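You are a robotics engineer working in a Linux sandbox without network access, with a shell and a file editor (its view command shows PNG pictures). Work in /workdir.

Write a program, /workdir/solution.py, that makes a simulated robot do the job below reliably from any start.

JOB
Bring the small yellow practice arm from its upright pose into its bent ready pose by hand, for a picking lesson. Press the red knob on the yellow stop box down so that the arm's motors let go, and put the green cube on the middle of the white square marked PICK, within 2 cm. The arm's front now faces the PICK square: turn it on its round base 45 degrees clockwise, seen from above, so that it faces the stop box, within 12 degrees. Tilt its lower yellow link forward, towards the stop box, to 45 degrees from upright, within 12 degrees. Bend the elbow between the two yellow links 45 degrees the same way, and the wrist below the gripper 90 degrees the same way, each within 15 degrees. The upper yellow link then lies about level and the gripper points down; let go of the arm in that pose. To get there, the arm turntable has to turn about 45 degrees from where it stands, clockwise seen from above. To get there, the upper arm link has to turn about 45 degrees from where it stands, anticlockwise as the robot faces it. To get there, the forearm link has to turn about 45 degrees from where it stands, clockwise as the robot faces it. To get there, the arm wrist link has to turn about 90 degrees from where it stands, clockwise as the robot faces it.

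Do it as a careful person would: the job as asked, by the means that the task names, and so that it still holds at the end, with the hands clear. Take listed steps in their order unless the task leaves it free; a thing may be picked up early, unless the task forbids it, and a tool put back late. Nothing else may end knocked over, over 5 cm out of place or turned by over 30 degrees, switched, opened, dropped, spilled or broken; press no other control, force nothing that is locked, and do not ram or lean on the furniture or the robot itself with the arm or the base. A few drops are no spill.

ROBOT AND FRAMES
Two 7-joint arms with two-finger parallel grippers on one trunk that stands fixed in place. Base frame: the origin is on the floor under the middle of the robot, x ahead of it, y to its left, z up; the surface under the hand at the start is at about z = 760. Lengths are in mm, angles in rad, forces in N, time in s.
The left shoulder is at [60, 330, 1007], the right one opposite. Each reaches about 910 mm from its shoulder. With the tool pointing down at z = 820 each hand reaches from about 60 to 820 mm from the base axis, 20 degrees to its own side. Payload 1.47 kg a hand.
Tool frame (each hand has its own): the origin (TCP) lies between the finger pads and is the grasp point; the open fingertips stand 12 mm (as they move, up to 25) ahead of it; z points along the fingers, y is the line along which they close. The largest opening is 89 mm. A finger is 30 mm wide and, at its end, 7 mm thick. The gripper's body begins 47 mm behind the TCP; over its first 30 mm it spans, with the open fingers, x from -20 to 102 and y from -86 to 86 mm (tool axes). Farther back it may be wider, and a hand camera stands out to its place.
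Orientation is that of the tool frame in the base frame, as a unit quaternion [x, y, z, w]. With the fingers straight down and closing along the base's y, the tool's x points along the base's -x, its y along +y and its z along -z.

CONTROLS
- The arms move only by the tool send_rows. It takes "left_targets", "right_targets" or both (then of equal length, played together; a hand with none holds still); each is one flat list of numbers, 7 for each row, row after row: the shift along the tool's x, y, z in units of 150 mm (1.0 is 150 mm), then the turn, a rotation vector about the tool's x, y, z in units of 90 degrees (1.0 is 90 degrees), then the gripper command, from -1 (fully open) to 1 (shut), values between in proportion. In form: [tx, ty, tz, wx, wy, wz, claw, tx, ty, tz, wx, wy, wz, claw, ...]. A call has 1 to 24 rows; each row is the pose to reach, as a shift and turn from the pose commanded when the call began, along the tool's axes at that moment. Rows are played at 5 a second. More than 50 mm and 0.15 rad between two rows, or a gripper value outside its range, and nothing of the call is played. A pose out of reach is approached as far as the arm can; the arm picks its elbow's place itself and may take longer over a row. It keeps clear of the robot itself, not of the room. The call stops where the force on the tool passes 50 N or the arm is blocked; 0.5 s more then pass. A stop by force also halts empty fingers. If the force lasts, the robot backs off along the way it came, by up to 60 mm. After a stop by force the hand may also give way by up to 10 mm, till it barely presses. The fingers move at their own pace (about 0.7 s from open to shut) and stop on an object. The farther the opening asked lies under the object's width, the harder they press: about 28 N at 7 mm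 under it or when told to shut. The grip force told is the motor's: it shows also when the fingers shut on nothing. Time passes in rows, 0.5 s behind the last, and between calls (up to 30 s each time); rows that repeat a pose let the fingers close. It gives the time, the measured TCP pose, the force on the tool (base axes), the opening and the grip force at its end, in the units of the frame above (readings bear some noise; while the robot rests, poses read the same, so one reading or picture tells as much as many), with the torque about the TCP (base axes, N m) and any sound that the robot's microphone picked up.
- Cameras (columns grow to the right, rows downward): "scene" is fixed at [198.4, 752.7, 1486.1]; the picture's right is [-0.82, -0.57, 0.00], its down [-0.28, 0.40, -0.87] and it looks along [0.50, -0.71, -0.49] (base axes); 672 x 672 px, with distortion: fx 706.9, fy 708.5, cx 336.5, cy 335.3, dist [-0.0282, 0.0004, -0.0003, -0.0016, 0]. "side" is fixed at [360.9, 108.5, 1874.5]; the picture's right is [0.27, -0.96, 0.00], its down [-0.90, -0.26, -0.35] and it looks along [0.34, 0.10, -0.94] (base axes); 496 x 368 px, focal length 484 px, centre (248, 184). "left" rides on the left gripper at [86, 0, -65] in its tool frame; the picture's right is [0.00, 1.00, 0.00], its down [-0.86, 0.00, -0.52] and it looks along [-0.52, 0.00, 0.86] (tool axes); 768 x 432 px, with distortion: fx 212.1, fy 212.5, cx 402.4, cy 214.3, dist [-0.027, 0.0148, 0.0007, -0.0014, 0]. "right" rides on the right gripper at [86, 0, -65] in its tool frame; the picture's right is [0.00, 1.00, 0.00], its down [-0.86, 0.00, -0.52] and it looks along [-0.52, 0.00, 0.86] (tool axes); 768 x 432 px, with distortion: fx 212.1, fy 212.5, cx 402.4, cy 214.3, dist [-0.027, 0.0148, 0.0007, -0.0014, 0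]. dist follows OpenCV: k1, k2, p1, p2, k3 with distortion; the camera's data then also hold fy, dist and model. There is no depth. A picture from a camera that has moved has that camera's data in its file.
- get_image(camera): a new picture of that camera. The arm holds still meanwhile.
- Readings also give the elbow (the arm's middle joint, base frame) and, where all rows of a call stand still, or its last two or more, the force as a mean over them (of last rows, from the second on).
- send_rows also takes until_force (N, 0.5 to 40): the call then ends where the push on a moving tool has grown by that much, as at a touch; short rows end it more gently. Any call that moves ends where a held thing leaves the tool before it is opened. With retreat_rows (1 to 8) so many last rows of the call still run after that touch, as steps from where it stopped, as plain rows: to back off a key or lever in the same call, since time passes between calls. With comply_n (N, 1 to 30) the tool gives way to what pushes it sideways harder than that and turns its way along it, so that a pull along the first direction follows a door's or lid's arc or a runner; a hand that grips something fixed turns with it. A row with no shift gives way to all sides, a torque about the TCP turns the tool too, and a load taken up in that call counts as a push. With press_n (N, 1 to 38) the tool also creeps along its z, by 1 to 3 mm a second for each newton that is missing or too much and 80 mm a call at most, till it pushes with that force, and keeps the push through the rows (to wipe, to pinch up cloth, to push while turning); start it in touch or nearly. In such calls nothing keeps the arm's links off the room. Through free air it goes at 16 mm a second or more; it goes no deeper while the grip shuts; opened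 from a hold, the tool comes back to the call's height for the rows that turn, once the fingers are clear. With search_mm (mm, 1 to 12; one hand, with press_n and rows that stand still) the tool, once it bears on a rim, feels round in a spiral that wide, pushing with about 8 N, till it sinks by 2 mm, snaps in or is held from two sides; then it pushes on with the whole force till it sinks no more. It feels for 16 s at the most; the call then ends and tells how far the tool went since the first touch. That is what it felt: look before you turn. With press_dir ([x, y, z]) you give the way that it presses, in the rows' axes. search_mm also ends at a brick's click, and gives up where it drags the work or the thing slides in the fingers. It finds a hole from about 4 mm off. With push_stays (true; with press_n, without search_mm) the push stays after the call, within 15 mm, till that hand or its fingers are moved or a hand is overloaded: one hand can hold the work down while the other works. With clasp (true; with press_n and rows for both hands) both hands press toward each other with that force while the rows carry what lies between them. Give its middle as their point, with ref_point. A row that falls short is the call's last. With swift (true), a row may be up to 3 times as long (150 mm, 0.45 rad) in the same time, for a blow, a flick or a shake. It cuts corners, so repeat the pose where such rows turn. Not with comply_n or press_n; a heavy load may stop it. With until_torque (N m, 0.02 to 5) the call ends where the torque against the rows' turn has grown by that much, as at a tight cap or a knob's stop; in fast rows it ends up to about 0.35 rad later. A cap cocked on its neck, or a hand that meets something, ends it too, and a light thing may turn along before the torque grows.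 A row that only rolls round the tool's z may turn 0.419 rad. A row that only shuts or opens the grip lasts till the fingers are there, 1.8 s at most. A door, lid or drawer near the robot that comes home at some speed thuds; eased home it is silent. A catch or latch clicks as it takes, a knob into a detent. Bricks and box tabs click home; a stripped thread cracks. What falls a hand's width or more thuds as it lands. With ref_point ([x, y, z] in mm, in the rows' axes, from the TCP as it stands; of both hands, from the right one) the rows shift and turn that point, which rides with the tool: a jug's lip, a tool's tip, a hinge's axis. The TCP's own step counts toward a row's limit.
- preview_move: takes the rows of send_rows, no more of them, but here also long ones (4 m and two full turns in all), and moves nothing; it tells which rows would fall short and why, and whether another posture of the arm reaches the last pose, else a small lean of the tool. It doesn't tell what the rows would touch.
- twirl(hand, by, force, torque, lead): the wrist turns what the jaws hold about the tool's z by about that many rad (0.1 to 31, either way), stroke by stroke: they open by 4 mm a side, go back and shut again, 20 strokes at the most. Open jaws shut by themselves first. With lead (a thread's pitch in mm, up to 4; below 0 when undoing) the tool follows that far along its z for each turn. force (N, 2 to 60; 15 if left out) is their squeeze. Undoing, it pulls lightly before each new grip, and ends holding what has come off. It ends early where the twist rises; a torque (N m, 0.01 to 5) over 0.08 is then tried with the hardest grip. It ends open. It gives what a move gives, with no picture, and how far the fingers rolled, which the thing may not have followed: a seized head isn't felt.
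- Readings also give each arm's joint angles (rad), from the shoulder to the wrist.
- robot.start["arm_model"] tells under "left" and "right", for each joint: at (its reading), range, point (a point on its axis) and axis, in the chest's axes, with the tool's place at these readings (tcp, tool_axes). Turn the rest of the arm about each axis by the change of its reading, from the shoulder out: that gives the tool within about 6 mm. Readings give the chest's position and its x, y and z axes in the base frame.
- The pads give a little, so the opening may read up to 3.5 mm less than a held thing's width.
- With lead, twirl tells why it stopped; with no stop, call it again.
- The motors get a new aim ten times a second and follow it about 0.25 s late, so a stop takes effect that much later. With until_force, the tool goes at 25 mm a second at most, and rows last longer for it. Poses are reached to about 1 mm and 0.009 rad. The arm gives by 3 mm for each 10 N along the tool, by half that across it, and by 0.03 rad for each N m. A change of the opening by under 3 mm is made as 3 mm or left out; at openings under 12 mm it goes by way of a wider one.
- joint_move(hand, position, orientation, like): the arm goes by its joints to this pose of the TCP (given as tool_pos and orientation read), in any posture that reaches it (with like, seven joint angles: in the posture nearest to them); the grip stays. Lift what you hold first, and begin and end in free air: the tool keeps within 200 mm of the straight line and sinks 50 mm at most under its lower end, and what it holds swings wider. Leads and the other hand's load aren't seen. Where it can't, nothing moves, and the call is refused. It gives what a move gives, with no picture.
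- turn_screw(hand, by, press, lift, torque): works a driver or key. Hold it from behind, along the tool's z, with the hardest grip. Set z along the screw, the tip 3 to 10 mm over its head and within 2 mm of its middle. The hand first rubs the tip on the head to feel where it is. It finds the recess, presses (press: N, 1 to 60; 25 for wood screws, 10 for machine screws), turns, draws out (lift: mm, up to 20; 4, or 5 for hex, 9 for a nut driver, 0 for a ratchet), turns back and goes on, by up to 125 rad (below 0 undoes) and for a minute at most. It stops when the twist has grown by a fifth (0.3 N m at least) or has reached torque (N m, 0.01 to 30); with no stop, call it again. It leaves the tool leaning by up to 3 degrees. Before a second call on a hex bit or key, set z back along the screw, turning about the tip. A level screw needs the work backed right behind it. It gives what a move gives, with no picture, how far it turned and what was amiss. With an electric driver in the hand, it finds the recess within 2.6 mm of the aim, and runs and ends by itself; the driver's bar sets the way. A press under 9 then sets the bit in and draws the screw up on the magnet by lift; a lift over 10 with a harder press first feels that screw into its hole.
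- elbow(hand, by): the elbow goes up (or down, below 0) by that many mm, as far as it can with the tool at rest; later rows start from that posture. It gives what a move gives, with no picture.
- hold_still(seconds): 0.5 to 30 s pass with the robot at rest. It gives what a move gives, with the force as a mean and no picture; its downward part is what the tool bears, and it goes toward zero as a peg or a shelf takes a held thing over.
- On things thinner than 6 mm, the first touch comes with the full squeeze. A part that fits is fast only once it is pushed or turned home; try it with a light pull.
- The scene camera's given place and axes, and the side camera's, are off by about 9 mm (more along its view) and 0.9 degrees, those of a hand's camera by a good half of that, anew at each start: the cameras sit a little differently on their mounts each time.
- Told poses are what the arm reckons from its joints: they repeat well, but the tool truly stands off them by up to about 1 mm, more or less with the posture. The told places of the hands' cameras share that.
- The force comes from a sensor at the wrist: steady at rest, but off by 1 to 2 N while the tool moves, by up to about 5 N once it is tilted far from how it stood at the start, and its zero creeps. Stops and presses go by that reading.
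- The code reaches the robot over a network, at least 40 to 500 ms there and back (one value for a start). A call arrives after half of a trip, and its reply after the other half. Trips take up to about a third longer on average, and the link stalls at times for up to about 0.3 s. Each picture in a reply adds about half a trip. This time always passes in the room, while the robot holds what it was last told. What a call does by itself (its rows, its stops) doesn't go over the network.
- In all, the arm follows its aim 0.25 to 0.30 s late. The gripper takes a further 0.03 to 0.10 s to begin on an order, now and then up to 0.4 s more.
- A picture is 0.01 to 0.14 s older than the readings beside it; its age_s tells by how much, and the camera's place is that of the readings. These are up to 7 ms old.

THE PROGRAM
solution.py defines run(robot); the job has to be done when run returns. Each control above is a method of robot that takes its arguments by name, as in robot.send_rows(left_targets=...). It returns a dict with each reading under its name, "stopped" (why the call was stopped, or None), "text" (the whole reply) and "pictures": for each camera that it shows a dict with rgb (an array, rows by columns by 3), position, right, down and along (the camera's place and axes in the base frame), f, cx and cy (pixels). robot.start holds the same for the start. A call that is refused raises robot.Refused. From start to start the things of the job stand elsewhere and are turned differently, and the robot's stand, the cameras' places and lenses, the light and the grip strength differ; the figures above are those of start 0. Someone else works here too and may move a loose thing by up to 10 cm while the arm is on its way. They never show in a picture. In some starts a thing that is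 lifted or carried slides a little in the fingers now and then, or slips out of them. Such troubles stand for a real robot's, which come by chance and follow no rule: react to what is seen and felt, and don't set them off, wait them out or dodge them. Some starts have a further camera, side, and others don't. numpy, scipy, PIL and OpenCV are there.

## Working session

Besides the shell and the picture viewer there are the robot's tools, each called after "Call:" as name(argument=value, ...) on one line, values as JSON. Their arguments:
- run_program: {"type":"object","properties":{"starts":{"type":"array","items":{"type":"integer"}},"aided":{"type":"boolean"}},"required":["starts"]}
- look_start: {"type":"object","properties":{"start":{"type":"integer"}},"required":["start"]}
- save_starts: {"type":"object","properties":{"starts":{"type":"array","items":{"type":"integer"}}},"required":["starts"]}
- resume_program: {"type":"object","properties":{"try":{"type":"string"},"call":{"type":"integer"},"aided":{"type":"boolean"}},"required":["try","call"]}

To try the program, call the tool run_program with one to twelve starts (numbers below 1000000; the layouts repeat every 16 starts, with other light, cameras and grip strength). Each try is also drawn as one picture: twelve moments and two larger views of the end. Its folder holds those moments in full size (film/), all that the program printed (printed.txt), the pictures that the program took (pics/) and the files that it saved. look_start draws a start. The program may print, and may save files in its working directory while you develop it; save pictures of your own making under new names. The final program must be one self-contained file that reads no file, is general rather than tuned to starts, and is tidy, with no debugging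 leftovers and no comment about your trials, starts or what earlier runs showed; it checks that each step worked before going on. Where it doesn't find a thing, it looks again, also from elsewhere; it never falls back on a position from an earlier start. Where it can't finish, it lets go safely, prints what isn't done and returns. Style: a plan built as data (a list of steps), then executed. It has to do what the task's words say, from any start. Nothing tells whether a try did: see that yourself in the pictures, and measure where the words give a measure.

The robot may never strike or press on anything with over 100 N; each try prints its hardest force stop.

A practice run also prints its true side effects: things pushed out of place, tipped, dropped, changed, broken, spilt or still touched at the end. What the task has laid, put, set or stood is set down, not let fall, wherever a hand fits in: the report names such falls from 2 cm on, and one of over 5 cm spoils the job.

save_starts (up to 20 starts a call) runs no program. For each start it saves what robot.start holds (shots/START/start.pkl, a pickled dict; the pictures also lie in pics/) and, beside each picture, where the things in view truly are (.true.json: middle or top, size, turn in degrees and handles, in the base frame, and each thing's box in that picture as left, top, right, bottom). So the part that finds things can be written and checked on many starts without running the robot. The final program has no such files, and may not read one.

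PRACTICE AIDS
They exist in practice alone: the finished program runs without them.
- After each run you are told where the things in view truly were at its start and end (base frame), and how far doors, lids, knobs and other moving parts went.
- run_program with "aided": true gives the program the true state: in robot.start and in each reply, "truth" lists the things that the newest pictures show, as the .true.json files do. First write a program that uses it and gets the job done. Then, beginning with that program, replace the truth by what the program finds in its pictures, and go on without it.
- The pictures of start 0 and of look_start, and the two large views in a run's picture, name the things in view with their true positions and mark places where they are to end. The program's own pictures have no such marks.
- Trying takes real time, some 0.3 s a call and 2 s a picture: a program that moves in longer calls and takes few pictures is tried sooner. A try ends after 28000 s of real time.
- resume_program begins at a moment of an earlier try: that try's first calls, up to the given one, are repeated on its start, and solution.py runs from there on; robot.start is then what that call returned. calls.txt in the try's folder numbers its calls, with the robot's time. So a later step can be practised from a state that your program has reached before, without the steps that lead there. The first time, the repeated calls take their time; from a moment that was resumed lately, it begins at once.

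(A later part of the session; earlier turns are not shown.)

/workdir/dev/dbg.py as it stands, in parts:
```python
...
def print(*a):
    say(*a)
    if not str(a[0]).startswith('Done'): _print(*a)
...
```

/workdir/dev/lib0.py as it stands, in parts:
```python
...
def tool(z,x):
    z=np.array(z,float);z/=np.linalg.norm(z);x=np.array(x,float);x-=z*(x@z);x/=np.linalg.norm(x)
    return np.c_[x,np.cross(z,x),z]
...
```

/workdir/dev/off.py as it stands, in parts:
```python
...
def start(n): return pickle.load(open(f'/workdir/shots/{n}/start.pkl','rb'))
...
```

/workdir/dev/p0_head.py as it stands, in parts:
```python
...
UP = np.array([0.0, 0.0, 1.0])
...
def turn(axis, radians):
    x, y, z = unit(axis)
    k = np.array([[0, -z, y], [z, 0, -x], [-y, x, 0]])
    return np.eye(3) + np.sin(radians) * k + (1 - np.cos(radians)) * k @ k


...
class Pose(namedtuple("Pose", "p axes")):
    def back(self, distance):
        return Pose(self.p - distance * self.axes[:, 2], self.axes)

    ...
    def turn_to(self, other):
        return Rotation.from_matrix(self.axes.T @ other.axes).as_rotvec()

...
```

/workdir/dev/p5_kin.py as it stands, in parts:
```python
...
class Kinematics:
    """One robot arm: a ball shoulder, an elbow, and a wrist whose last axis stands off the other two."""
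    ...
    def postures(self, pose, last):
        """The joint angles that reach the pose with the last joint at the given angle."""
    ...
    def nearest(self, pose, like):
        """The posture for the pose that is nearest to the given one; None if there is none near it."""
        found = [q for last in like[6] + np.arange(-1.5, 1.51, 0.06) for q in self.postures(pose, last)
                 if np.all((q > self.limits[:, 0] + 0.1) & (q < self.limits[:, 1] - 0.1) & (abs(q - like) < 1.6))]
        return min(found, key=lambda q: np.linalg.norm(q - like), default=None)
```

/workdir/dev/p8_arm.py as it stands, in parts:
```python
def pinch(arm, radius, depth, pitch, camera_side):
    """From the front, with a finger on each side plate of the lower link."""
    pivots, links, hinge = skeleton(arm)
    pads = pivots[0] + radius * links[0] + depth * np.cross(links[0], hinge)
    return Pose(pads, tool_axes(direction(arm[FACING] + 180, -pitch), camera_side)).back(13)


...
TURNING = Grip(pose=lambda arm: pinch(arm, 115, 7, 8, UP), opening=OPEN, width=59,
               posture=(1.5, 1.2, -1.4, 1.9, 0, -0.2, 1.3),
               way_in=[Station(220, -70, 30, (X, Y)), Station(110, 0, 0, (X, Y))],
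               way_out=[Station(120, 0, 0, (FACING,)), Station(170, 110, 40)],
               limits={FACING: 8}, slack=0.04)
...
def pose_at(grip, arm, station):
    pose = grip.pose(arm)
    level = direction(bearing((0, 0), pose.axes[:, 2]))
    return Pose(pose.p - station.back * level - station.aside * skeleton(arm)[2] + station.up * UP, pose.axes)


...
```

```bash
cd /workdir; for n in 0 5; do echo == $n; sed -n '/put the green/,$p' runs/013_start$n/log.txt | cut -c1-230; done
```

```text
== 0
Done: put the green cube on PICK.
  #37 send_22 r t=71.9 p=443,-651,1115 F=-0,0,0 w=88.8 q=-0.5,-0.2,-0.1,1.9,-0.0,1.1,0.0 e=50,-332,1304  
  #38 joint 0 l t=75.2 p=658,194,1022 F=1,-0,0 w=88.8 q=1.5,1.0,-1.5,2.4,-0.1,-0.9,1.1 e=141,82,1150  
  #39 look left [7.0, 0.0, -0.0, -0.0, -0.0] [[669.0, 127.0, -53.0]]
    FIT arm_shape 1 [899.5 127.5 178.5   0.    0.    0. ] 2073
  #40 send_ 4 l t=77.3 p=770,129,991 F=0,0,0 w=88.8 q=1.2,1.2,-1.3,1.9,-0.0,-0.6,1.2 e=205,84,1093  
  #41 look left [7.0, 0.0, -0.0, -0.0, -0.0] [[669.0, 127.0, -53.0]]
    FIT arm_shape 2 [899.9 127.5 179.8   0.    0.    0. ] 7774
  #42 send_ 1 l t=79.1 p=769,128,991 F=0,0,0 w=88.8 q=1.2,1.2,-1.3,1.9,-0.0,-0.6,1.2 e=204,84,1093  
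  #43 send_ 2 l t=80.2 p=815,127,1001 F=1,0,0 w=88.8 q=1.1,1.2,-1.3,1.7,-0.0,-0.5,1.2 e=238,107,1090  
  #44 send_13 l t=83.5 p=880,128,992 F=1,0,0 w=88.8 q=0.8,1.3,-1.2,1.3,-0.0,-0.4,1.2 e=290,150,1063  
  #45 send_ 1 l t=85.3 p=880,130,992 F=-2,3,0 w=58.8 q=0.8,1.3,-1.2,1.3,-0.0,-0.4,1.2 e=290,150,1064  
  #46 send_20 l t=92.0 p=886,144,992 F=-1,3,-1 w=59.2 q=-0.5,1.7,1.6,1.1,-0.8,0.2,-0.9 e=344,416,985  
  #47 send_ 1 l t=93.0 p=887,144,992 F=-1,3,0 w=59.2 q=-0.5,1.7,1.7,1.1,-0.8,0.3,-0.9 e=344,415,983  
  #48 send_ 1 l t=93.8 p=887,144,992 F=3,1,0 w=58.8 q=-0.5,1.7,1.7,1.1,-0.8,0.3,-0.9 e=344,415,983  
  #49 send_ 1 l t=94.9 p=887,144,992 F=0,0,0 w=88.8 q=-0.5,1.7,1.7,1.1,-0.8,0.3,-0.9 e=344,415,983  
  #50 send_ 4 l t=96.6 p=840,195,1002 F=0,0,-0 w=88.8 q=-0.8,1.6,1.6,1.4,-0.8,0.2,-0.8 e=310,491,990  
  #51 send_ 2 l t=97.8 p=805,231,992 F=1,0,0 w=88.8 q=-0.9,1.7,1.6,1.6,-0.8,0.2,-0.8 e=278,531,984  
  #52 look left [7.0, -46.3, -0.5, -0.0, -0.0] [[669.0, 127.0, -53.0]]
    FIT arm_shape 1 [899.9 127.5 136.1   0.    0.    0. ] 4387
  #53 send_ 4 l t=99.7 p=687,181,1030 F=0,0,-0 w=88.8 q=-1.1,1.1,1.3,2.1,-0.8,-0.3,-0.4 e=230,542,1128  
Done: turn the practice arm to face the stop box.
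  #54 joint 0 l t=104.3 p=689,178,1047 F=1,0,0 w=88.8 q=1.0,0.3,-1.0,2.1,2.2,1.0,0.9 e=161,261,1278  
  #55 send_ 4 l t=105.8 p=808,216,1006 F=0,0,0 w=88.8 q=0.6,0.8,-0.9,1.6,2.3,1.2,1.1 e=274,233,1190  
  #56 send_ 1 l t=106.7 p=808,216,1006 F=0,0,0 w=88.8 q=0.6,0.8,-0.9,1.6,2.3,1.2,1.1 e=273,232,1191  
  #57 send_ 2 l t=107.8 p=841,185,1016 F=1,0,0 w=88.8 q=0.6,0.9,-0.8,1.4,2.3,1.1,1.2 e=288,228,1169  
  #58 send_13 l t=111.1 p=887,140,1006 F=0,0,0 w=88.8 q=0.5,1.1,-0.8,1.1,2.3,1.0,1.3 e=317,228,1117  
  #59 send_ 1 l t=112.9 p=888,142,1007 F=3,2,1 w=59.6 q=0.5,1.1,-0.8,1.1,2.3,1.0,1.3 e=318,229,1117  
  #60 send_20 l t=118.0 p=822,204,967 F=7,-1,7 w=58.8 q=0.5,0.9,-0.7,1.6,2.6,1.4,0.9 e=303,239,1153  
  #61 send_ 2 l t=119.2 p=818,207,962 F=6,-0,8 w=58.8 q=0.5,0.9,-0.7,1.6,2.6,1.4,0.9 e=305,242,1151  
  #62 send_ 1 l t=120.1 p=818,208,961 F=-2,1,1 w=58.8 q=0.5,0.9,-0.7,1.6,2.6,1.4,0.9 e=305,239,1149  
  #63 send_ 1 l t=121.4 p=818,207,962 F=1,0,0 w=88.8 q=0.5,0.9,-0.7,1.6,2.6,1.4,0.9 e=305,239,1149  
  #64 send_ 4 l t=122.9 p=768,255,954 F=1,1,1 w=88.8 q=0.5,0.8,-0.8,1.8,2.5,1.6,0.8 e=293,249,1174  
  #65 send_ 1 l t=123.9 p=758,264,958 F=1,0,0 w=88.8 q=0.5,0.8,-0.8,1.9,2.5,1.5,0.8 e=284,250,1186  
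  #66 send_ 5 l t=125.8 p=640,142,959 F=1,0,0 w=88.8 q=0.9,0.4,-0.8,2.3,2.5,1.4,0.5 e=191,235,1257  
  #67 look left [7.0, -43.4, 45.7, 0.1, 0.1] [[669.0, 127.0, -53.0]]
    FIT arm_shape 1 [899.9 127.5 125.6  37.1   0.    0. ] 7228
  #68 send_ 6 l t=128.1 p=559,174,1165 F=1,0,0 w=88.8 q=0.9,-0.4,-0.8,2.3,1.8,0.8,0.9 e=35,420,1290  
  #69 send_12 l t=131.2 p=795,274,975 F=0,0,1 w=88.8 q=0.3,1.0,-0.8,1.5,2.3,1.6,1.0 e=318,280,1147  
  #70 send_ 1 l t=132.1 p=794,275,975 F=0,0,0 w=88.8 q=0.3,0.9,-0.8,1.5,2.3,1.6,1.0 e=317,279,1148  
  #71 send_ 1 l t=133.0 p=806,259,973 F=0,1,0 w=88.8 q=0.4,1.0,-0.8,1.5,2.4,1.6,1.0 e=320,273,1140  
  #72 send_13 l t=134.6 p=814,248,974 F=0,0,-0 w=88.8 q=0.4,1.0,-0.8,1.4,2.4,1.6,1.0 e=322,272,1137 stopped in row 4 (left hand): the force on the tool changed by as much 
  #73 send_ 4 l t=136.1 p=773,305,973 F=1,0,0 w=88.8 q=0.3,0.9,-0.8,1.6,2.3,1.7,1.0 e=315,286,1155  
  #74 send_ 1 l t=137.1 p=773,268,967 F=1,0,0 w=88.8 q=0.4,0.8,-0.8,1.7,2.4,1.6,0.9 e=296,261,1174  
  #75 send_ 5 l t=138.8 p=646,155,967 F=0,0,0 w=88.8 q=0.8,0.4,-0.8,2.3,2.4,1.4,0.6 e=197,242,1256  
  #76 look left [7.0, -43.3, 45.7, 0.1, 0.1] [[669.0, 127.0, -53.0]]
    FIT arm_shape 2 [899.9 127.5 124.6  35.6   0.    0. ] 14377
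  #77 send_ 6 l t=141.2 p=562,178,1168 F=0,0,0 w=88.8 q=0.9,-0.4,-0.8,2.3,1.7,0.8,0.9 e=37,418,1291  
  #78 send_12 l t=145.1 p=799,274,979 F=1,0,0 w=88.8 q=0.3,1.0,-0.8,1.5,2.3,1.6,1.0 e=320,280,1142  
  #79 send_ 1 l t=146.8 p=799,274,978 F=0,0,0 w=88.8 q=0.3,1.0,-0.8,1.5,2.3,1.6,1.0 e=321,280,1142  
  #80 send_ 1 l t=147.8 p=810,258,977 F=1,0,0 w=88.8 q=0.3,1.0,-0.8,1.4,2.3,1.6,1.0 e=323,277,1137  
  #81 send_14 l t=149.4 p=817,250,975 F=0,0,-1 w=88.8 q=0.3,1.0,-0.8,1.4,2.3,1.6,1.0 e=325,277,1133 stopped in row 5 (left hand): the force on the tool changed by as much 
  #82 send_ 4 l t=150.9 p=776,306,977 F=1,0,0 w=88.8 q=0.3,0.9,-0.8,1.6,2.3,1.7,1.0 e=317,292,1153  
  #83 send_ 1 l t=151.8 p=777,308,973 F=0,0,0 w=88.8 q=0.3,0.9,-0.8,1.6,2.3,1.7,1.0 e=318,293,1150  
  #84 send_ 1 l t=153.6 p=776,270,967 F=1,0,0 w=88.8 q=0.4,0.9,-0.8,1.7,2.4,1.6,0.9 e=300,263,1170  
  #85 send_ 5 l t=156.1 p=648,158,968 F=1,0,0 w=88.8 q=0.8,0.5,-0.8,2.3,2.4,1.5,0.6 e=201,241,1253  
  #86 look left [7.0, -43.3, 45.7, 0.1, 0.1] [[669.0, 127.0, -53.0]]
    FIT arm_shape 3 [899.9 127.5 124.6  35.2   0.    0. ] 21428
  #87 send_ 6 l t=159.6 p=563,178,1168 F=0,0,0 w=88.8 q=0.9,-0.4,-0.8,2.3,1.8,0.8,0.9 e=38,416,1291  
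Stopped: the link does not stay where it is led.
Not done: tilt the lower link; bend the elbow; bend the wrist; check the cube and the pose with the hands clear.
  #88 send_ 1 l t=160.5 p=563,179,1166 F=1,1,0 w=88.8 q=0.9,-0.4,-0.8,2.3,1.7,0.8,0.9 e=38,416,1291  
  #89 send_15 l t=164.2 p=523,236,1165 F=0,0,0 w=88.8 q=0.8,-0.6,-0.8,2.4,1.5,0.8,1.0 e=-12,450,1270  
== 5
Done: put the green cube on PICK.
  #37 send_20 r t=70.4 p=444,-652,1117 F=0,-0,0 w=88.8 q=-0.4,-0.2,-0.2,1.9,-0.1,1.1,0.0 e=48,-338,1304  
  #38 joint 0 l t=73.9 p=664,104,1022 F=0,-2,-1 w=88.8 q=1.6,1.1,-1.5,2.3,-0.0,-0.6,1.2 e=102,59,1124  
  #39 look left [7.0, 0.0, -0.0, -0.0, -0.0] [[669.0, 29.0, -150.0]]
    FIT arm_shape 1 [904.4  30.2 178.6   0.    0.    0. ] 2527
  #40 send_ 4 l t=76.3 p=774,30,991 F=0,-1,-0 w=88.8 q=1.3,1.3,-1.3,1.7,0.1,-0.3,1.2 e=183,66,1067  
  #41 look left [7.0, 0.0, -0.0, -0.0, -0.0] [[669.0, 29.0, -150.0]]
    FIT arm_shape 2 [ 901.8   31.  -179.8    0.     0.     0. ] 8751
  #42 send_ 1 l t=78.2 p=774,30,991 F=0,-2,-1 w=88.8 q=1.3,1.3,-1.3,1.7,0.1,-0.3,1.2 e=183,66,1068  
  #43 send_ 2 l t=79.3 p=818,30,1001 F=0,-2,-0 w=88.8 q=1.2,1.3,-1.3,1.5,0.1,-0.3,1.2 e=223,88,1066  
  #44 send_14 l t=82.9 p=882,31,991 F=0,-1,-0 w=88.8 q=0.9,1.4,-1.3,1.0,0.1,-0.1,1.2 e=286,139,1037  
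  #45 send_ 1 l t=84.8 p=882,32,992 F=0,0,-0 w=58.8 q=0.9,1.4,-1.3,1.0,0.1,-0.1,1.2 e=286,139,1036  
  #46 send_20 l t=90.0 p=889,41,993 F=5,-8,0 w=59.2 q=-0.2,1.7,1.7,0.8,-1.0,0.2,-0.8 e=356,332,978  
  #47 send_ 1 l t=91.0 p=889,41,993 F=4,-8,0 w=59.2 q=-0.2,1.7,1.7,0.8,-1.0,0.2,-0.8 e=356,331,977  
  #48 send_ 1 l t=91.9 p=889,41,993 F=-2,-2,-1 w=59.2 q=-0.2,1.7,1.7,0.8,-1.0,0.2,-0.8 e=356,331,977  
  #49 send_ 1 l t=93.0 p=889,41,994 F=-1,-1,0 w=88.8 q=-0.2,1.7,1.7,0.8,-1.0,0.2,-0.8 e=356,331,977  
  #50 send_ 4 l t=94.7 p=841,92,1002 F=-1,-2,-0 w=88.8 q=-0.5,1.6,1.6,1.3,-1.1,0.1,-0.5 e=339,431,987  
  #51 send_ 2 l t=95.8 p=806,132,992 F=-1,-1,0 w=88.8 q=-0.7,1.6,1.5,1.5,-1.2,0.1,-0.4 e=314,484,986  
  #52 look left [7.0, -45.6, -1.3, -0.0, -0.0] [[669.0, 29.0, -150.0]]
    FIT arm_shape 1 [ 901.8   31.  -216.6    0.     0.     0. ] 3584
  #53 send_ 4 l t=98.0 p=684,56,1032 F=0,-2,0 w=88.8 q=-0.3,0.6,0.8,2.1,-0.4,-0.8,-0.2 e=263,364,1222  
  #54 send_ 5 l t=99.7 p=789,113,992 F=0,-1,0 w=88.8 q=-0.4,1.0,0.8,1.7,-0.7,-0.6,-0.1 e=318,409,1133  
  #55 send_ 1 l t=100.6 p=789,114,992 F=0,-1,0 w=88.8 q=-0.4,1.0,0.8,1.7,-0.7,-0.6,-0.1 e=318,409,1133  
  #56 send_ 2 l t=101.8 p=834,82,1001 F=-0,-1,-0 w=88.8 q=-0.3,1.1,0.8,1.4,-0.8,-0.4,-0.1 e=339,383,1095  
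  #57 send_13 l t=105.3 p=886,43,992 F=-1,-1,-0 w=88.8 q=-0.2,1.5,1.2,0.9,-0.9,-0.1,-0.3 e=358,329,1016  
  #58 send_ 1 l t=107.1 p=885,42,991 F=4,-4,0 w=61.6 q=-0.2,1.5,1.2,0.9,-0.9,-0.1,-0.4 e=358,332,1014  
  #59 send_19 l t=111.7 p=886,42,992 F=-2,-4,-0 w=59.2 q=-0.2,1.6,1.6,0.9,-0.9,0.1,-0.7 e=357,339,990  
  #60 send_ 3 l t=113.0 p=887,42,992 F=-0,-5,0 w=58.8 q=-0.2,1.6,1.6,0.9,-0.9,0.1,-0.8 e=357,339,989  
  #61 send_ 1 l t=114.0 p=887,42,992 F=-2,-5,0 w=58.8 q=-0.2,1.6,1.6,0.9,-0.9,0.2,-0.8 e=357,339,987  
  #62 send_ 1 l t=114.9 p=887,42,992 F=-2,-2,0 w=58.8 q=-0.2,1.6,1.6,0.9,-0.9,0.2,-0.8 e=357,339,987  
  #63 send_ 1 l t=116.0 p=887,42,992 F=-1,-1,0 w=88.8 q=-0.2,1.6,1.6,0.9,-0.9,0.2,-0.8 e=357,339,987  
  #64 send_ 4 l t=117.7 p=838,92,1002 F=-0,-1,0 w=88.8 q=-0.5,1.5,1.4,1.3,-0.9,0.0,-0.6 e=339,433,1013  
  #65 send_ 2 l t=119.0 p=803,131,991 F=-1,-1,0 w=88.8 q=-0.7,1.5,1.4,1.6,-1.0,-0.1,-0.5 e=315,483,1022  
  #66 look left [7.0, -46.1, -1.3, -0.0, -0.0] [[669.0, 29.0, -150.0]]
    FIT arm_shape 1 [ 901.8   31.  -216.1    0.     0.     0. ] 3948
  #67 send_ 4 l t=121.1 p=684,54,1032 F=0,-1,-0 w=88.8 q=-0.4,0.7,0.9,2.1,-0.3,-0.8,-0.3 e=269,378,1214  
  #68 send_ 5 l t=123.0 p=789,113,992 F=0,-1,0 w=88.8 q=-0.5,1.0,0.9,1.7,-0.6,-0.5,-0.3 e=318,420,1125  
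  #69 send_ 1 l t=124.0 p=789,113,991 F=-0,-1,-0 w=88.8 q=-0.5,1.0,0.9,1.7,-0.6,-0.5,-0.3 e=318,421,1125  
  #70 send_ 2 l t=125.2 p=833,81,1001 F=-1,-1,0 w=88.8 q=-0.4,1.2,0.9,1.4,-0.6,-0.4,-0.3 e=339,388,1093  
  #71 send_13 l t=128.5 p=885,42,992 F=-0,-1,0 w=88.8 q=-0.2,1.4,1.1,0.9,-0.7,-0.1,-0.5 e=357,329,1024  
  #72 send_ 1 l t=130.4 p=885,42,992 F=-0,-3,0 w=61.6 q=-0.2,1.4,1.1,1.0,-0.7,-0.2,-0.5 e=357,329,1025  
  #73 send_20 l t=135.1 p=887,42,992 F=-2,-4,1 w=59.2 q=-0.2,1.6,1.5,0.9,-0.8,0.1,-0.8 e=357,340,995  
  #74 send_ 2 l t=136.2 p=887,42,992 F=-0,-5,0 w=58.8 q=-0.2,1.6,1.5,0.9,-0.8,0.1,-0.8 e=357,340,994  
  #75 send_ 1 l t=137.2 p=887,42,992 F=-1,-5,2 w=58.8 q=-0.2,1.6,1.5,0.9,-0.8,0.1,-0.8 e=357,340,993  
  #76 send_ 1 l t=138.1 p=887,42,992 F=-1,-3,0 w=58.8 q=-0.2,1.6,1.6,0.9,-0.8,0.1,-0.8 e=357,340,993  
  #77 send_ 1 l t=139.4 p=887,42,992 F=-0,-1,0 w=88.8 q=-0.2,1.6,1.6,0.9,-0.8,0.1,-0.8 e=357,340,993  
  #78 send_ 4 l t=141.1 p=838,91,1001 F=-0,-2,0 w=88.8 q=-0.5,1.5,1.4,1.4,-0.8,-0.0,-0.6 e=339,433,1021  
  #79 send_ 2 l t=142.4 p=803,130,992 F=-1,-1,-0 w=88.8 q=-0.7,1.4,1.3,1.6,-0.8,-0.1,-0.6 e=315,481,1033  
  #80 look left [7.0, -46.0, -1.5, -0.0, -0.0] [[669.0, 29.0, -150.0]]
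    FIT arm_shape 1 [ 901.8   31.  -215.6    0.     0.     0. ] 3938
  #81 send_ 4 l t=145.1 p=683,52,1032 F=-0,-2,0 w=88.8 q=-0.5,0.7,0.9,2.1,-0.2,-0.8,-0.4 e=273,386,1208  
Stopped: the link does not stay where it is led.
Not done: turn the practice arm to face the stop box; tilt the lower link; bend the elbow; bend the wrist; check the cube and the pose with the hands clear.
  #82 send_ 1 l t=146.8 p=683,52,1032 F=-0,-2,0 w=88.8 q=-0.5,0.7,0.9,2.1,-0.2,-0.8,-0.4 e=273,386,1208  
  #83 send_14 l t=150.3 p=627,93,1041 F=-0,-1,0 w=88.8 q=-0.7,0.6,1.0,2.4,-0.3,-0.8,-0.3 e=226,404,1243  
```

```bash
cd /workdir; for n in 1; do echo == $n; sed -n '/put the green/,$p' runs/013_start$n/log.txt | cut -c1-200 | grep -v "send_ [1-5] "; done
```

```text
== 1
Done: put the green cube on PICK.
  #36 send_21 r t=76.5 p=444,-650,1120 F=-1,0,1 w=88.7 q=-0.5,-0.2,-0.2,1.9,-0.0,1.1,0.0 e=49,-333,1304  
  #38 joint 0 l t=81.0 p=656,146,1022 F=2,2,2 w=88.7 q=1.6,1.1,-1.5,2.4,-0.1,-0.7,1.2 e=108,64,1131  
  #39 look left [7.0, 0.0, -0.0, -0.0, -0.0] [[665.0, 81.0, -146.0]]
    FIT arm_shape 1 [894.4  82.1 180.    0.    0.    0. ] 1909
  #41 look left [7.0, 0.0, -0.0, -0.0, -0.0] [[665.0, 81.0, -146.0]]
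    FIT arm_shape 2 [ 898.5   79.9 -179.7    0.     0.     0. ] 6715
  #44 send_14 l t=91.3 p=878,80,992 F=2,2,2 w=88.7 q=0.9,1.4,-1.2,1.2,0.0,-0.3,1.2 e=283,139,1053  
  #46 send_20 l t=96.4 p=880,80,983 F=-5,4,2 w=58.7 q=0.8,1.4,-1.4,0.9,-1.2,-0.2,2.5 e=298,160,1062 stopped in row 4 (left hand): the force on the tool changed by as much 
  #52 look left [7.0, -0.4, -0.5, -0.0, -0.0] [[665.0, 81.0, -146.0]]
    FIT arm_shape 1 [898.5  79.9 180.8   0.    0.    0. ] 4904
  #57 send_14 l t=114.8 p=878,79,992 F=2,2,2 w=88.7 q=0.8,1.4,-1.5,1.0,-0.9,-0.2,2.3 e=290,147,1056  
  #59 send_20 l t=120.6 p=882,89,992 F=6,1,1 w=59.3 q=0.3,1.6,-2.0,0.4,-0.1,-0.7,2.0 e=355,301,1033  left hand out of reach, approached as far as the arm can: row 14 (row 14: the arm is stretched; sho
  #60 send_ 9 l t=121.7 p=882,90,992 F=12,-1,1 w=59.3 q=0.3,1.6,-1.9,0.4,-0.1,-0.7,2.0 e=355,301,1030  left hand out of reach, approached as far as the arm can: row 1 (row 1: the arm is stretched; sho
  #66 look left [7.0, -27.6, -1.1, -0.0, -0.0] [[665.0, 81.0, -146.0]]
    FIT arm_shape 1 [898.5  79.9 152.2   0.    0.    0. ] 4577
  #71 send_13 l t=139.8 p=881,89,992 F=1,2,1 w=88.7 q=0.4,1.6,-1.8,0.6,-0.2,-0.7,1.9 e=352,273,1023  
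  #73 send_20 l t=148.7 p=887,93,993 F=8,-3,0 w=59.3 q=-0.3,1.7,1.7,1.0,-1.1,0.3,-0.7 e=352,377,970  
  #79 look left [7.0, -45.1, -2.0, -0.0, -0.0] [[665.0, 81.0, -146.0]]
    FIT arm_shape 1 [898.5  79.9 133.9   0.    0.    0. ] 4112
Done: turn the practice arm to face the stop box.
  #81 joint 0 l t=163.5 p=690,139,1047 F=1,2,0 w=88.7 q=0.9,0.3,-0.9,2.0,2.2,1.0,0.9 e=164,259,1277  
  #85 send_14 l t=171.7 p=886,93,1007 F=1,2,0 w=88.7 q=0.5,1.1,-0.7,1.0,2.3,0.9,1.3 e=319,225,1110  
  #87 send_20 l t=179.1 p=824,156,967 F=8,-1,6 w=58.7 q=0.5,0.9,-0.7,1.5,2.6,1.3,0.9 e=300,230,1151  
  #94 look left [7.0, -44.7, 44.1, 0.1, 0.1] [[665.0, 81.0, -146.0]]
    FIT arm_shape 1 [898.5  79.9 130.4  37.9   0.    0. ] 6455
  #95 send_ 6 l t=191.9 p=555,97,1163 F=1,2,0 w=88.7 q=1.0,-0.4,-0.6,2.3,2.2,0.6,0.6 e=48,400,1296  
  #96 send_12 l t=196.0 p=781,218,975 F=1,2,0 w=88.7 q=0.5,0.8,-0.8,1.7,2.4,1.5,0.9 e=288,249,1181  
  #99 send_14 l t=202.8 p=836,154,974 F=1,2,0 w=88.7 q=0.5,1.0,-0.7,1.4,2.5,1.3,1.0 e=308,235,1141  
  #101 send_20 l t=209.8 p=825,155,966 F=9,-0,4 w=58.7 q=0.5,0.9,-0.7,1.5,2.6,1.3,0.9 e=298,225,1152  
  #108 look left [7.0, -44.2, 50.7, 0.2, 0.3] [[665.0, 81.0, -146.0]]
    FIT arm_shape 1 [898.5  79.9 124.9  39.4   0.    0. ] 3714
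  #109 send_ 6 l t=222.4 p=556,134,1162 F=0,2,-0 w=88.7 q=0.9,-0.4,-0.7,2.3,1.9,0.8,0.8 e=44,407,1294  
  #110 send_12 l t=225.8 p=793,230,972 F=1,2,-0 w=88.7 q=0.4,0.9,-0.8,1.6,2.3,1.6,1.0 e=311,263,1152  
  #113 send_13 l t=230.2 p=817,198,969 F=2,3,-2 w=88.7 q=0.4,1.0,-0.7,1.4,2.4,1.5,1.0 e=317,258,1138 stopped in row 6 (left hand): the force on the tool changed by as much 
  #117 look left [7.0, -43.6, 50.6, 0.3, 0.3] [[665.0, 81.0, -146.0]]
    FIT arm_shape 2 [898.5  79.9 123.9  37.5   0.    0. ] 8509
  #118 send_ 6 l t=240.6 p=559,134,1166 F=0,2,-0 w=88.7 q=0.9,-0.4,-0.7,2.3,1.9,0.8,0.9 e=46,404,1295  
Stopped: the link does not stay where it is led.
Not done: tilt the lower link; bend the elbow; bend the wrist; check the cube and the pose with the hands clear.
  #121 send_15 l t=246.8 p=521,196,1164 F=1,2,0 w=88.7 q=0.8,-0.6,-0.7,2.5,1.7,0.8,0.9 e=-4,442,1275  
```

```bash
cd /workdir/dev; cat > sim.py <<'E'
from off import *
K=Kinematics(start(4),'left')
def jac(q):
    R=np.eye(3);t=np.zeros(3);P=[];A=[]
    for i in range(7):
        P.append(R@K.points[i]+t);A.append(R@K.axes[i]);Ri=turn(K.axes[i],q[i]);t=t+R@(K.points[i]-Ri@K.points[i]);R=R@Ri
    p=R@K.tool.p+t;P=np.array(P);A=np.array(A)
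    return Pose(p,R@K.tool.axes),np.vstack([np.cross(A,p-P).T/1000,A.T*.3]),P
def track(q,pose,it=30):
    q=np.array(q,float)
    for _ in range(it):
        c,J,P=jac(q);e=np.r_[(pose.p-c.p)/1000,.3*c.axes@c.turn_to(pose)]
        if np.linalg.norm(e)<1e-5: break
        d=J.T@np.linalg.solve(J@J.T+1e-6*np.eye(6),e);q=np.clip(q+d*min(1,.2/abs(d).max()),K.limits[:,0],K.limits[:,1])
    return q,np.linalg.norm(e)*1000,648.9-np.linalg.norm(P[4]-P[0]),np.linalg.svd(J)[1][-1],P
E
cat > t1.py <<'E'
from sim import *
for y0 in (-20,130):
  for pitch in (-18,-12,-6):
    for q3 in (-1.3,-0.7):
        G=lambda f,t=0:pinch(np.array([900,y0,f,t,0,0]),130,5,pitch,-UP)
        c=[q for l in np.arange(-3,3,.04) for q in K.postures(G(180),l) if q[1]>0 and q[5]>0 and 0<q[4]<2.9 and abs(q[0])<2]
        if not c: print(y0,pitch,'none');continue
        q=min(c,key=lambda q:abs(q[2]-q3));print(y0,pitch,q3,'start',q);ms=[];sv=[];st=[]
        for f in np.linspace(180,133,48):
            q1,e,m,s,P=track(q,G(f));st.append(abs(q1-q).max());q=q1;ms.append(m if e<.2 else -e);sv.append(s)
        print('    end',q,'margin',np.round(ms[::8]),'minsv %.3f maxstep %.2f'%(min(sv),max(st)),'elbow',P[3].round(),'wrist',P[4].round())
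E
python3 t1.py
```

```text
-20 -18 -1.3 start [ 0.71  1.84 -2.26  0.66  0.06  0.25 -0.96]
    end [ 0.35  1.87 -3.05  0.45 -1.28  0.52  1.31] margin [  5.  12.  14. -80.   5.   4.] minsv 0.013 maxstep 0.52 elbow [339. 233. 970.] wrist [670. 119. 943.]
-20 -18 -0.7 start [ 0.71  1.84 -2.26  0.66  0.06  0.25 -0.96]
    end [ 0.35  1.87 -3.05  0.45 -1.28  0.52  1.31] margin [  5.  12.  14. -80.   5.   4.] minsv 0.013 maxstep 0.52 elbow [339. 233. 970.] wrist [670. 119. 943.]
-20 -12 -1.3 start [ 0.78  1.78 -2.05  0.74  0.02  0.14 -1.12]
    end [-3.05 -1.44 -2.4   0.63 -1.55 -0.66 -2.54] margin [   9.   14.   13.  -10. -306.  -82.] minsv 0.000 maxstep 3.54 elbow [347. 252. 989.] wrist [682. 153. 959.]
-20 -12 -0.7 start [ 0.78  1.78 -2.05  0.74  0.02  0.14 -1.12]
    end [-3.05 -1.44 -2.4   0.63 -1.55 -0.66 -2.54] margin [   9.   14.   13.  -10. -306.  -82.] minsv 0.000 maxstep 3.54 elbow [347. 252. 989.] wrist [682. 153. 959.]
-20 -6 -1.3 start [ 0.81  1.7  -1.83  0.77  0.06  0.07 -1.36]
    end [ 0.11  1.15 -1.86  0.32 -1.55 -1.66  3.05] margin [  11.   14.   10.    0. -233. -794.] minsv 0.004 maxstep 3.30 elbow [ 329.  323. 1134.] wrist [ 641.  356. 1293.]
-20 -6 -0.7 start [ 0.81  1.7  -1.83  0.77  0.06  0.07 -1.36]
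    end [ 0.11  1.15 -1.86  0.32 -1.55 -1.66  3.05] margin [  11.   14.   10.    0. -233. -794.] minsv 0.004 maxstep 3.30 elbow [ 329.  323. 1134.] wrist [ 641.  356. 1293.]
130 -18 -1.3 start [ 0.41  2.23 -2.75  1.04  1.5   0.05 -1.84]
    end [ 0.11  1.94 -2.83  0.63  1.55 -0.93 -1.57] margin [-97. -41.  11. -26. -60. -93.] minsv 0.001 maxstep 0.37 elbow [356. 321. 973.] wrist [706. 313. 942.]
130 -18 -0.7 start [-0.33  1.33  1.12  1.25  2.89  1.02 -0.92]
    end [-0.32  1.3   0.9   0.94  1.64  0.76  0.57] margin [57. 57. 53. 46. 40. 33.] minsv 0.066 maxstep 0.04 elbow [ 350.  382. 1053.] wrist [685. 301. 986.]
130 -12 -1.3 start [ 0.55  2.15 -2.47  0.95  1.95  0.01 -2.52]
    end [ 0.06  1.9  -3.01  0.59  1.57 -0.88 -1.44] margin [   -7. -1098.  -563. -1171.  -598.   -83.] minsv 0.007 maxstep 1.75 elbow [357. 324. 988.] wrist [707. 316. 963.]
130 -12 -0.7 start [ 0.55  2.15 -2.47  0.95  1.95  0.01 -2.52]
    end [ 0.06  1.9  -3.01  0.59  1.57 -0.88 -1.44] margin [   -7. -1098.  -563. -1171.  -598.   -83.] minsv 0.007 maxstep 1.75 elbow [357. 324. 988.] wrist [707. 316. 963.]
130 -6 -1.3 start [ 0.65  2.11 -2.36  0.97  2.33  0.11 -3.  ]
    end [-0.03  1.87 -3.04  0.62  1.58 -0.82 -1.26] margin [  -19.  -626.  -295. -1304.   -94.   -89.] minsv 0.000 maxstep 1.84 elbow [357. 346. 997.] wrist [708. 366. 991.]
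130 -6 -0.7 start [ 0.65  2.11 -2.36  0.97  2.33  0.11 -3.  ]
    end [-0.03  1.87 -3.04  0.62  1.58 -0.82 -1.26] margin [  -19.  -626.  -295. -1304.   -94.   -89.] minsv 0.000 maxstep 1.84 elbow [357. 346. 997.] wrist [708. 366. 991.]
```

```bash
cd /workdir/dev; cat > t1.py <<'E'
from sim import *
res=[]
for pitch in (-15,-8,0,8,15,22):
  for cam in (1,-1):
    for y0 in (-20,30,130):
        G=lambda f,t=0:pinch(np.array([900,y0,f,t,0,0]),125,6,pitch,cam*UP)
        c=[q for l in np.arange(-3,3,.15) for q in K.postures(G(180),l) if q[1]>0 and np.all(q>K.limits[:,0]+.1) and np.all(q<K.limits[:,1]-.1) and abs(q[2])<2]
        out=[]
        for q0 in c:
            q=q0;ms=[];sv=[];st=[];ok=True
            for f in np.linspace(180,133,20)[1:]:
                q1,e,m,s,P=track(q,G(f),12);st.append(abs(q1-q).max());q=q1;ms.append(m);sv.append(s)
                if e>.3: ok=False;break
            if ok: out.append((min(sv),max(st),min(ms),q0,q))
        out.sort(key=lambda o:-o[0])
        print(pitch,cam,y0,len(out),'/',len(c),*([f'sv {out[0][0]:.3f} step {out[0][1]:.2f} m {out[0][2]:.0f}',out[0][3].round(1),out[0][4].round(1)] if out else []))
E
time python3 t1.py
```

```text
-15 1 -20 0 / 7
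-15 1 30 0 / 7
-15 1 130 3 / 9 sv 0.073 step 0.11 m 37 [ 0.9  1.4 -1.2  1.1 -2.2  0.5 -2.8] [ 0.6  1.5 -1.2  1.1 -3.1  1.3 -1.9]
-15 -1 -20 3 / 7 sv 0.025 step 0.17 m 2 [ 0.1  1.8  1.9  0.7  2.4  0.8 -1.4] [0.  1.5 1.3 0.5 1.3 0.5 0.6]
-15 -1 30 2 / 7 sv 0.049 step 0.14 m 12 [-0.1  1.6  1.4  1.   2.8  0.9 -1.2] [-0.1  1.4  1.1  0.8  1.5  0.5  0.5]
-15 -1 130 7 / 12 sv 0.072 step 0.11 m 37 [ 0.9  1.4 -1.2  1.1 -2.2  0.5  0.3] [ 0.6  1.5 -1.2  1.1 -3.   1.3  1.2]
-8 1 -20 0 / 9
-8 1 30 0 / 18
-8 1 130 8 / 38 sv 0.043 step 0.18 m 30 [ 0.9  1.6 -1.7  1.  -2.2  0.1 -2.4] [ 0.7  1.6 -1.5  1.1 -3.   1.3 -1.7]
-8 -1 -20 2 / 9 sv 0.017 step 0.25 m 1 [ 0.1  1.7  1.8  0.8  2.7  0.8 -1.5] [0.  1.4 1.2 0.6 1.3 0.3 0.7]
-8 -1 30 2 / 18 sv 0.021 step 0.30 m 7 [-0.1  1.7  1.7  1.   2.8  0.9 -1.5] [-0.2  1.4  1.3  0.8  1.1  0.3  0.7]
-8 -1 130 10 / 37 sv 0.043 step 0.18 m 30 [ 0.9  1.6 -1.7  1.  -2.2  0.1  0.7] [ 0.7  1.6 -1.5  1.1 -3.   1.3  1.4]
0 1 -20 0 / 11
0 1 30 2 / 21 sv 0.005 step 0.81 m 1 [ 0.9  1.7 -1.6  0.9  1.  -0.1  0.7] [-0.1  1.8  2.   0.9 -1.1  0.2 -1. ]
0 1 130 8 / 51 sv 0.058 step 0.11 m 20 [ 0.1  1.6  1.5  0.8  0.  -0.8 -1.5] [-0.5  1.6  1.6  1.1 -0.1  0.2 -1.5]
0 -1 -20 0 / 11
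0 -1 30 0 / 21
0 -1 130 11 / 50 sv 0.058 step 0.11 m 20 [ 0.1  1.5  1.5  0.8  0.  -0.8  1.6] [-0.5  1.6  1.6  1.1 -0.2  0.2  1.7]
8 1 -20 11 / 11 sv 0.020 step 0.31 m 5 [ 0.8  1.6 -1.5  0.7  0.6  0.1  0.9] [-0.   1.6  1.7  0.7 -0.8  0.2 -0.9]
8 1 30 18 / 18 sv 0.027 step 0.27 m 17 [ 0.9  1.5 -1.3  0.9  0.9 -0.   0.4] [-0.2  1.7  1.7  0.9 -0.9  0.2 -0.8]
8 1 130 22 / 57 sv 0.046 step 0.13 m 14 [ 0.1  1.5  1.6  0.7  0.3 -0.8 -1.8] [-0.4  1.2  1.1  1.1  0.7  0.3 -1.8]
8 -1 -20 0 / 11
8 -1 30 0 / 18
8 -1 130 20 / 57 sv 0.046 step 0.13 m 14 [ 0.1  1.5  1.6  0.7  0.3 -0.8  1.3] [-0.4  1.2  1.2  1.1  0.7  0.3  1.4]
15 1 -20 10 / 10 sv 0.036 step 0.18 m 6 [ 0.8  1.5 -1.3  0.7  0.5  0.2  0.7] [ 0.   1.4  1.2  0.7 -0.3  0.2 -0.9]
15 1 30 14 / 14 sv 0.049 step 0.14 m 12 [-0.1  1.6  1.8  1.  -2.8  0.9  1.2] [-0.1  1.8  2.   0.8 -1.5  0.5 -0.5]
15 1 130 21 / 34 sv 0.071 step 0.11 m 38 [ 0.9  1.8 -1.9  1.1  2.2  0.5 -0.3] [ 0.6  1.7 -1.9  1.1  3.1  1.3 -1.3]
15 -1 -20 0 / 10
15 -1 30 0 / 14
15 -1 130 8 / 31 sv 0.072 step 0.11 m 37 [ 0.9  1.8 -1.9  1.1  2.2  0.5  2.8] [ 0.6  1.7 -1.9  1.1  3.1  1.3  1.9]
22 1 -20 3 / 5 sv 0.011 step 0.13 m 1 [ 0.7  1.3 -1.   0.6  0.2  0.3  0.7] [ 0.1  1.3  0.8  0.5  0.   0.4 -0.9]
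22 1 30 13 / 13 sv 0.051 step 0.11 m 12 [ 0.8  1.7 -1.9  0.8  1.8  0.6  0.1] [ 0.6  1.5 -1.7  0.8  2.6  1.1 -1.2]
22 1 130 19 / 19 sv 0.074 step 0.10 m 29 [ 0.9  1.7 -1.8  1.1  2.   0.6 -0.3] [ 0.6  1.5 -1.7  1.   2.7  1.3 -1.3]
22 -1 -20 0 / 5
22 -1 30 0 / 11
22 -1 130 2 / 15 sv 0.074 step 0.10 m 29 [ 0.9  1.7 -1.8  1.1  2.1  0.6  2.8] [ 0.6  1.5 -1.7  1.   2.7  1.3  1.8]
real	0m9.397s
user	0m9.555s
sys	0m0.044s
```

```bash
cd /workdir/dev; cat >> sim.py <<'E'
def interp(a,b,step=12,ang=.045):
    sw=a.turn_to(b);n=int(max(np.linalg.norm(b.p-a.p)/step,np.linalg.norm(sw)/ang))+1
    return [Pose(a.p+t*(b.p-a.p),a.axes@Rotation.from_rotvec(t*sw).as_matrix()) for t in np.arange(1,n+1)/n]
def follow(q,poses):
    out=[];c=jac(q)[0]
    for p in poses:
        for r in interp(c,p):
            q1,e,m,s,P=track(q,r,12);out.append((s,abs(q1-q).max(),m,(np.minimum(q1-K.limits[:,0],K.limits[:,1]-q1)).min(),e));q=q1
            if e>.3: return None,np.array(out)
        c=p
    return q,np.array(out)
E
cat > t1.py <<'E'
from sim import *
for pitch,rad in ((12,115),(15,115),(18,115),(18,100),(21,100),(15,130)):
    g=TURNING._replace(pose=lambda arm:pinch(arm,rad,7,pitch,UP))
    A=lambda y0,f=180:np.array([901,y0,f,0,0,0.])
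    c=[q for l in np.arange(-3,3,.2) for q in K.postures(pose_at(g,A(30),g.way_in[0]),l) if q[1]>0 and np.all(q>K.limits[:,0]+.1) and np.all(q<K.limits[:,1]-.1) and abs(q[2])<2]
    R=[]
    for like in c:
        r=[]
        for y0 in (-23,30,80,133):
            q=K.nearest(pose_at(g,A(y0),g.way_in[0]),like)
            if q is None: break
            q,o=follow(q,[pose_at(g,A(y0),g.way_in[1]),g.pose(A(y0)).back(65),g.pose(A(y0))])
            if q is None: break
            q0=q;q,o=follow(q,[g.pose(A(y0,f)) for f in np.linspace(180,133,20)[1:]])
            if q is None: break
            r.append((o[:,0].min(),o[:,1].max(),o[:,2].min(),o[:,3].min(),q0,q))
        else: R.append((min(x[0] for x in r),like,r))
    R.sort(key=lambda x:-x[0]);print('pitch',pitch,rad,len(R),'/',len(c),[round(x[0],3) for x in R])
    for x in R[:1]:
        print('  like',x[1])
        for y in x[2]: print('      sv %.3f step %.2f margin %.0f lim %.2f'%y[:4],y[4].round(1),y[5].round(1))
E
time python3 t1.py
```

```text
pitch 12 115 5 / 38 [np.float64(0.027), np.float64(0.025), np.float64(0.017), np.float64(0.015), np.float64(0.013)]
  like [-0.79  1.61  1.73  2.25 -2.84  1.5   1.4 ]
      sv 0.027 step 0.18 margin 2 lim 0.14 [ 0.1  1.6  1.7  0.7 -2.9  0.9  1.3] [ 0.1  1.7  2.1  0.6 -1.5  0.4 -0.7]
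      sv 0.037 step 0.19 margin 14 lim 0.16 [-0.1  1.6  1.7  1.  -2.9  0.9  1.3] [-0.2  1.8  1.9  0.8 -1.3  0.4 -0.6]
      sv 0.040 step 0.19 margin 23 lim 0.16 [-0.3  1.6  1.7  1.2 -2.9  0.9  1.3] [-0.3  1.8  1.9  0.9 -1.3  0.4 -0.6]
      sv 0.038 step 0.21 margin 30 lim 0.20 [-0.4  1.6  1.7  1.3 -2.9  0.9  1.3] [-0.4  1.8  1.9  1.  -1.2  0.5 -0.7]
pitch 15 115 12 / 38 [np.float64(0.029), np.float64(0.025), np.float64(0.024), np.float64(0.024), np.float64(0.024), np.float64(0.024), np.float64(0.021), np.float64(0.021), np.float64(0.019), np.float64(0.015), np.float64(0.012), np.float64(0.012)]
  like [ 1.75  1.71 -1.7   2.05  2.23  0.52 -0.6 ]
      sv 0.029 step 0.18 margin 3 lim 0.38 [ 0.8  1.7 -1.9  0.6  1.4  0.4  0.6] [ 0.6  1.4 -1.3  0.6  2.5  0.8 -1.4]
      sv 0.044 step 0.16 margin 16 lim 0.27 [ 0.9  1.7 -1.8  0.8  1.7  0.3  0.2] [ 0.7  1.5 -1.6  0.9  2.8  1.1 -1.4]
      sv 0.053 step 0.15 margin 29 lim 0.13 [ 0.9  1.7 -1.8  1.   1.9  0.4 -0.1] [ 0.7  1.6 -1.7  1.   2.9  1.2 -1.3]
      sv 0.064 step 0.12 margin 38 lim 0.06 [ 0.9  1.7 -1.8  1.1  2.2  0.4 -0.4] [ 0.6  1.6 -1.8  1.1  3.   1.3 -1.3]
pitch 18 115 17 / 40 [np.float64(0.028), np.float64(0.027), np.float64(0.026), np.float64(0.026), np.float64(0.023), np.float64(0.021), np.float64(0.02), np.float64(0.019), np.float64(0.018), np.float64(0.017), np.float64(0.017), np.float64(0.017), np.float64(0.017), np.float64(0.016), np.float64(0.016), np.float64(0.015), np.float64(0.007)]
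  like [ 1.58  0.7  -1.2   2.22  0.4  -0.43  0.4 ]
      sv 0.028 step 0.16 margin 4 lim 0.66 [ 0.8  1.4 -1.2  0.6  0.4  0.3  0.8] [ 0.1  1.4  1.   0.6 -0.1  0.3 -0.9]
      sv 0.053 step 0.15 margin 16 lim 0.62 [ 0.8  1.3 -1.   1.   0.4  0.   0.6] [-0.2  1.4  1.3  0.8 -0.6  0.3 -0.8]
      sv 0.044 step 0.18 margin 24 lim 0.56 [ 0.8  1.2 -0.9  1.2  0.2 -0.1  0.6] [-0.3  1.5  1.5  0.9 -0.8  0.3 -0.7]
      sv 0.032 step 0.23 margin 29 lim 0.50 [ 0.7  1.1 -0.8  1.3  0.1 -0.2  0.6] [-0.5  1.6  1.6  1.  -0.9  0.4 -0.7]
pitch 18 100 15 / 40 [np.float64(0.029), np.float64(0.028), np.float64(0.028), np.float64(0.025), np.float64(0.022), np.float64(0.021), np.float64(0.019), np.float64(0.019), np.float64(0.019), np.float64(0.018), np.float64(0.018), np.float64(0.018), np.float64(0.015), np.float64(0.014), np.float64(0.011)]
  like [ 1.54  0.72 -1.15  2.22  0.42 -0.47  0.4 ]
      sv 0.029 step 0.16 margin 4 lim 0.63 [ 0.8  1.5 -1.2  0.6  0.4  0.2  0.8] [ 0.   1.4  1.1  0.6 -0.2  0.3 -0.9]
      sv 0.051 step 0.15 margin 16 lim 0.58 [ 0.8  1.3 -1.   1.   0.4  0.   0.6] [-0.2  1.5  1.3  0.8 -0.6  0.3 -0.7]
      sv 0.040 step 0.19 margin 24 lim 0.52 [ 0.8  1.2 -0.9  1.1  0.3 -0.1  0.6] [-0.3  1.5  1.5  0.9 -0.8  0.3 -0.7]
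      sv 0.029 step 0.25 margin 29 lim 0.47 [ 0.7  1.1 -0.8  1.3  0.1 -0.2  0.6] [-0.5  1.6  1.6  1.  -0.9  0.4 -0.7]
pitch 21 100 17 / 41 [np.float64(0.019), np.float64(0.019), np.float64(0.018), np.float64(0.017), np.float64(0.017), np.float64(0.016), np.float64(0.015), np.float64(0.015), np.float64(0.015), np.float64(0.01), np.float64(0.01), np.float64(0.008), np.float64(0.006), np.float64(0.004), np.float64(0.001), np.float64(0.001), np.float64(0.001)]
  like [ 1.56  0.68 -1.18  2.22  0.38 -0.39  0.4 ]
      sv 0.019 step 0.14 margin 2 lim 0.61 [ 0.7  1.4 -1.1  0.6  0.4  0.3  0.7] [ 0.1  1.4  0.8  0.6  0.1  0.3 -1. ]
      sv 0.052 step 0.13 margin 15 lim 0.67 [ 0.8  1.3 -0.9  1.   0.3  0.1  0.6] [-0.2  1.4  1.2  0.8 -0.4  0.3 -0.8]
      sv 0.054 step 0.15 margin 23 lim 0.61 [ 0.8  1.1 -0.8  1.1  0.2 -0.1  0.6] [-0.3  1.4  1.3  0.9 -0.7  0.3 -0.7]
      sv 0.043 step 0.17 margin 28 lim 0.56 [ 0.7  1.  -0.7  1.3  0.  -0.2  0.6] [-0.4  1.5  1.5  1.  -0.8  0.4 -0.7]
pitch 15 130 14 / 39 [np.float64(0.03), np.float64(0.026), np.float64(0.025), np.float64(0.023), np.float64(0.023), np.float64(0.022), np.float64(0.022), np.float64(0.022), np.float64(0.022), np.float64(0.02), np.float64(0.015), np.float64(0.015), np.float64(0.009), np.float64(0.008)]
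  like [ 1.74  1.68 -1.72  2.05  2.19  0.53 -0.6 ]
      sv 0.030 step 0.17 margin 3 lim 0.40 [ 0.8  1.7 -1.9  0.6  1.4  0.4  0.6] [ 0.6  1.4 -1.3  0.6  2.5  0.8 -1.3]
      sv 0.046 step 0.16 margin 17 lim 0.31 [ 0.9  1.7 -1.8  0.8  1.7  0.4  0.2] [ 0.7  1.5 -1.6  0.9  2.7  1.  -1.3]
      sv 0.055 step 0.14 margin 29 lim 0.17 [ 0.9  1.7 -1.8  1.   1.9  0.4 -0.1] [ 0.7  1.6 -1.7  1.   2.9  1.2 -1.3]
      sv 0.066 step 0.12 margin 37 lim 0.10 [ 0.9  1.7 -1.8  1.1  2.2  0.4 -0.4] [ 0.6  1.6 -1.8  1.1  3.   1.3 -1.3]
real	0m41.777s
user	0m41.938s
sys	0m0.024s
```

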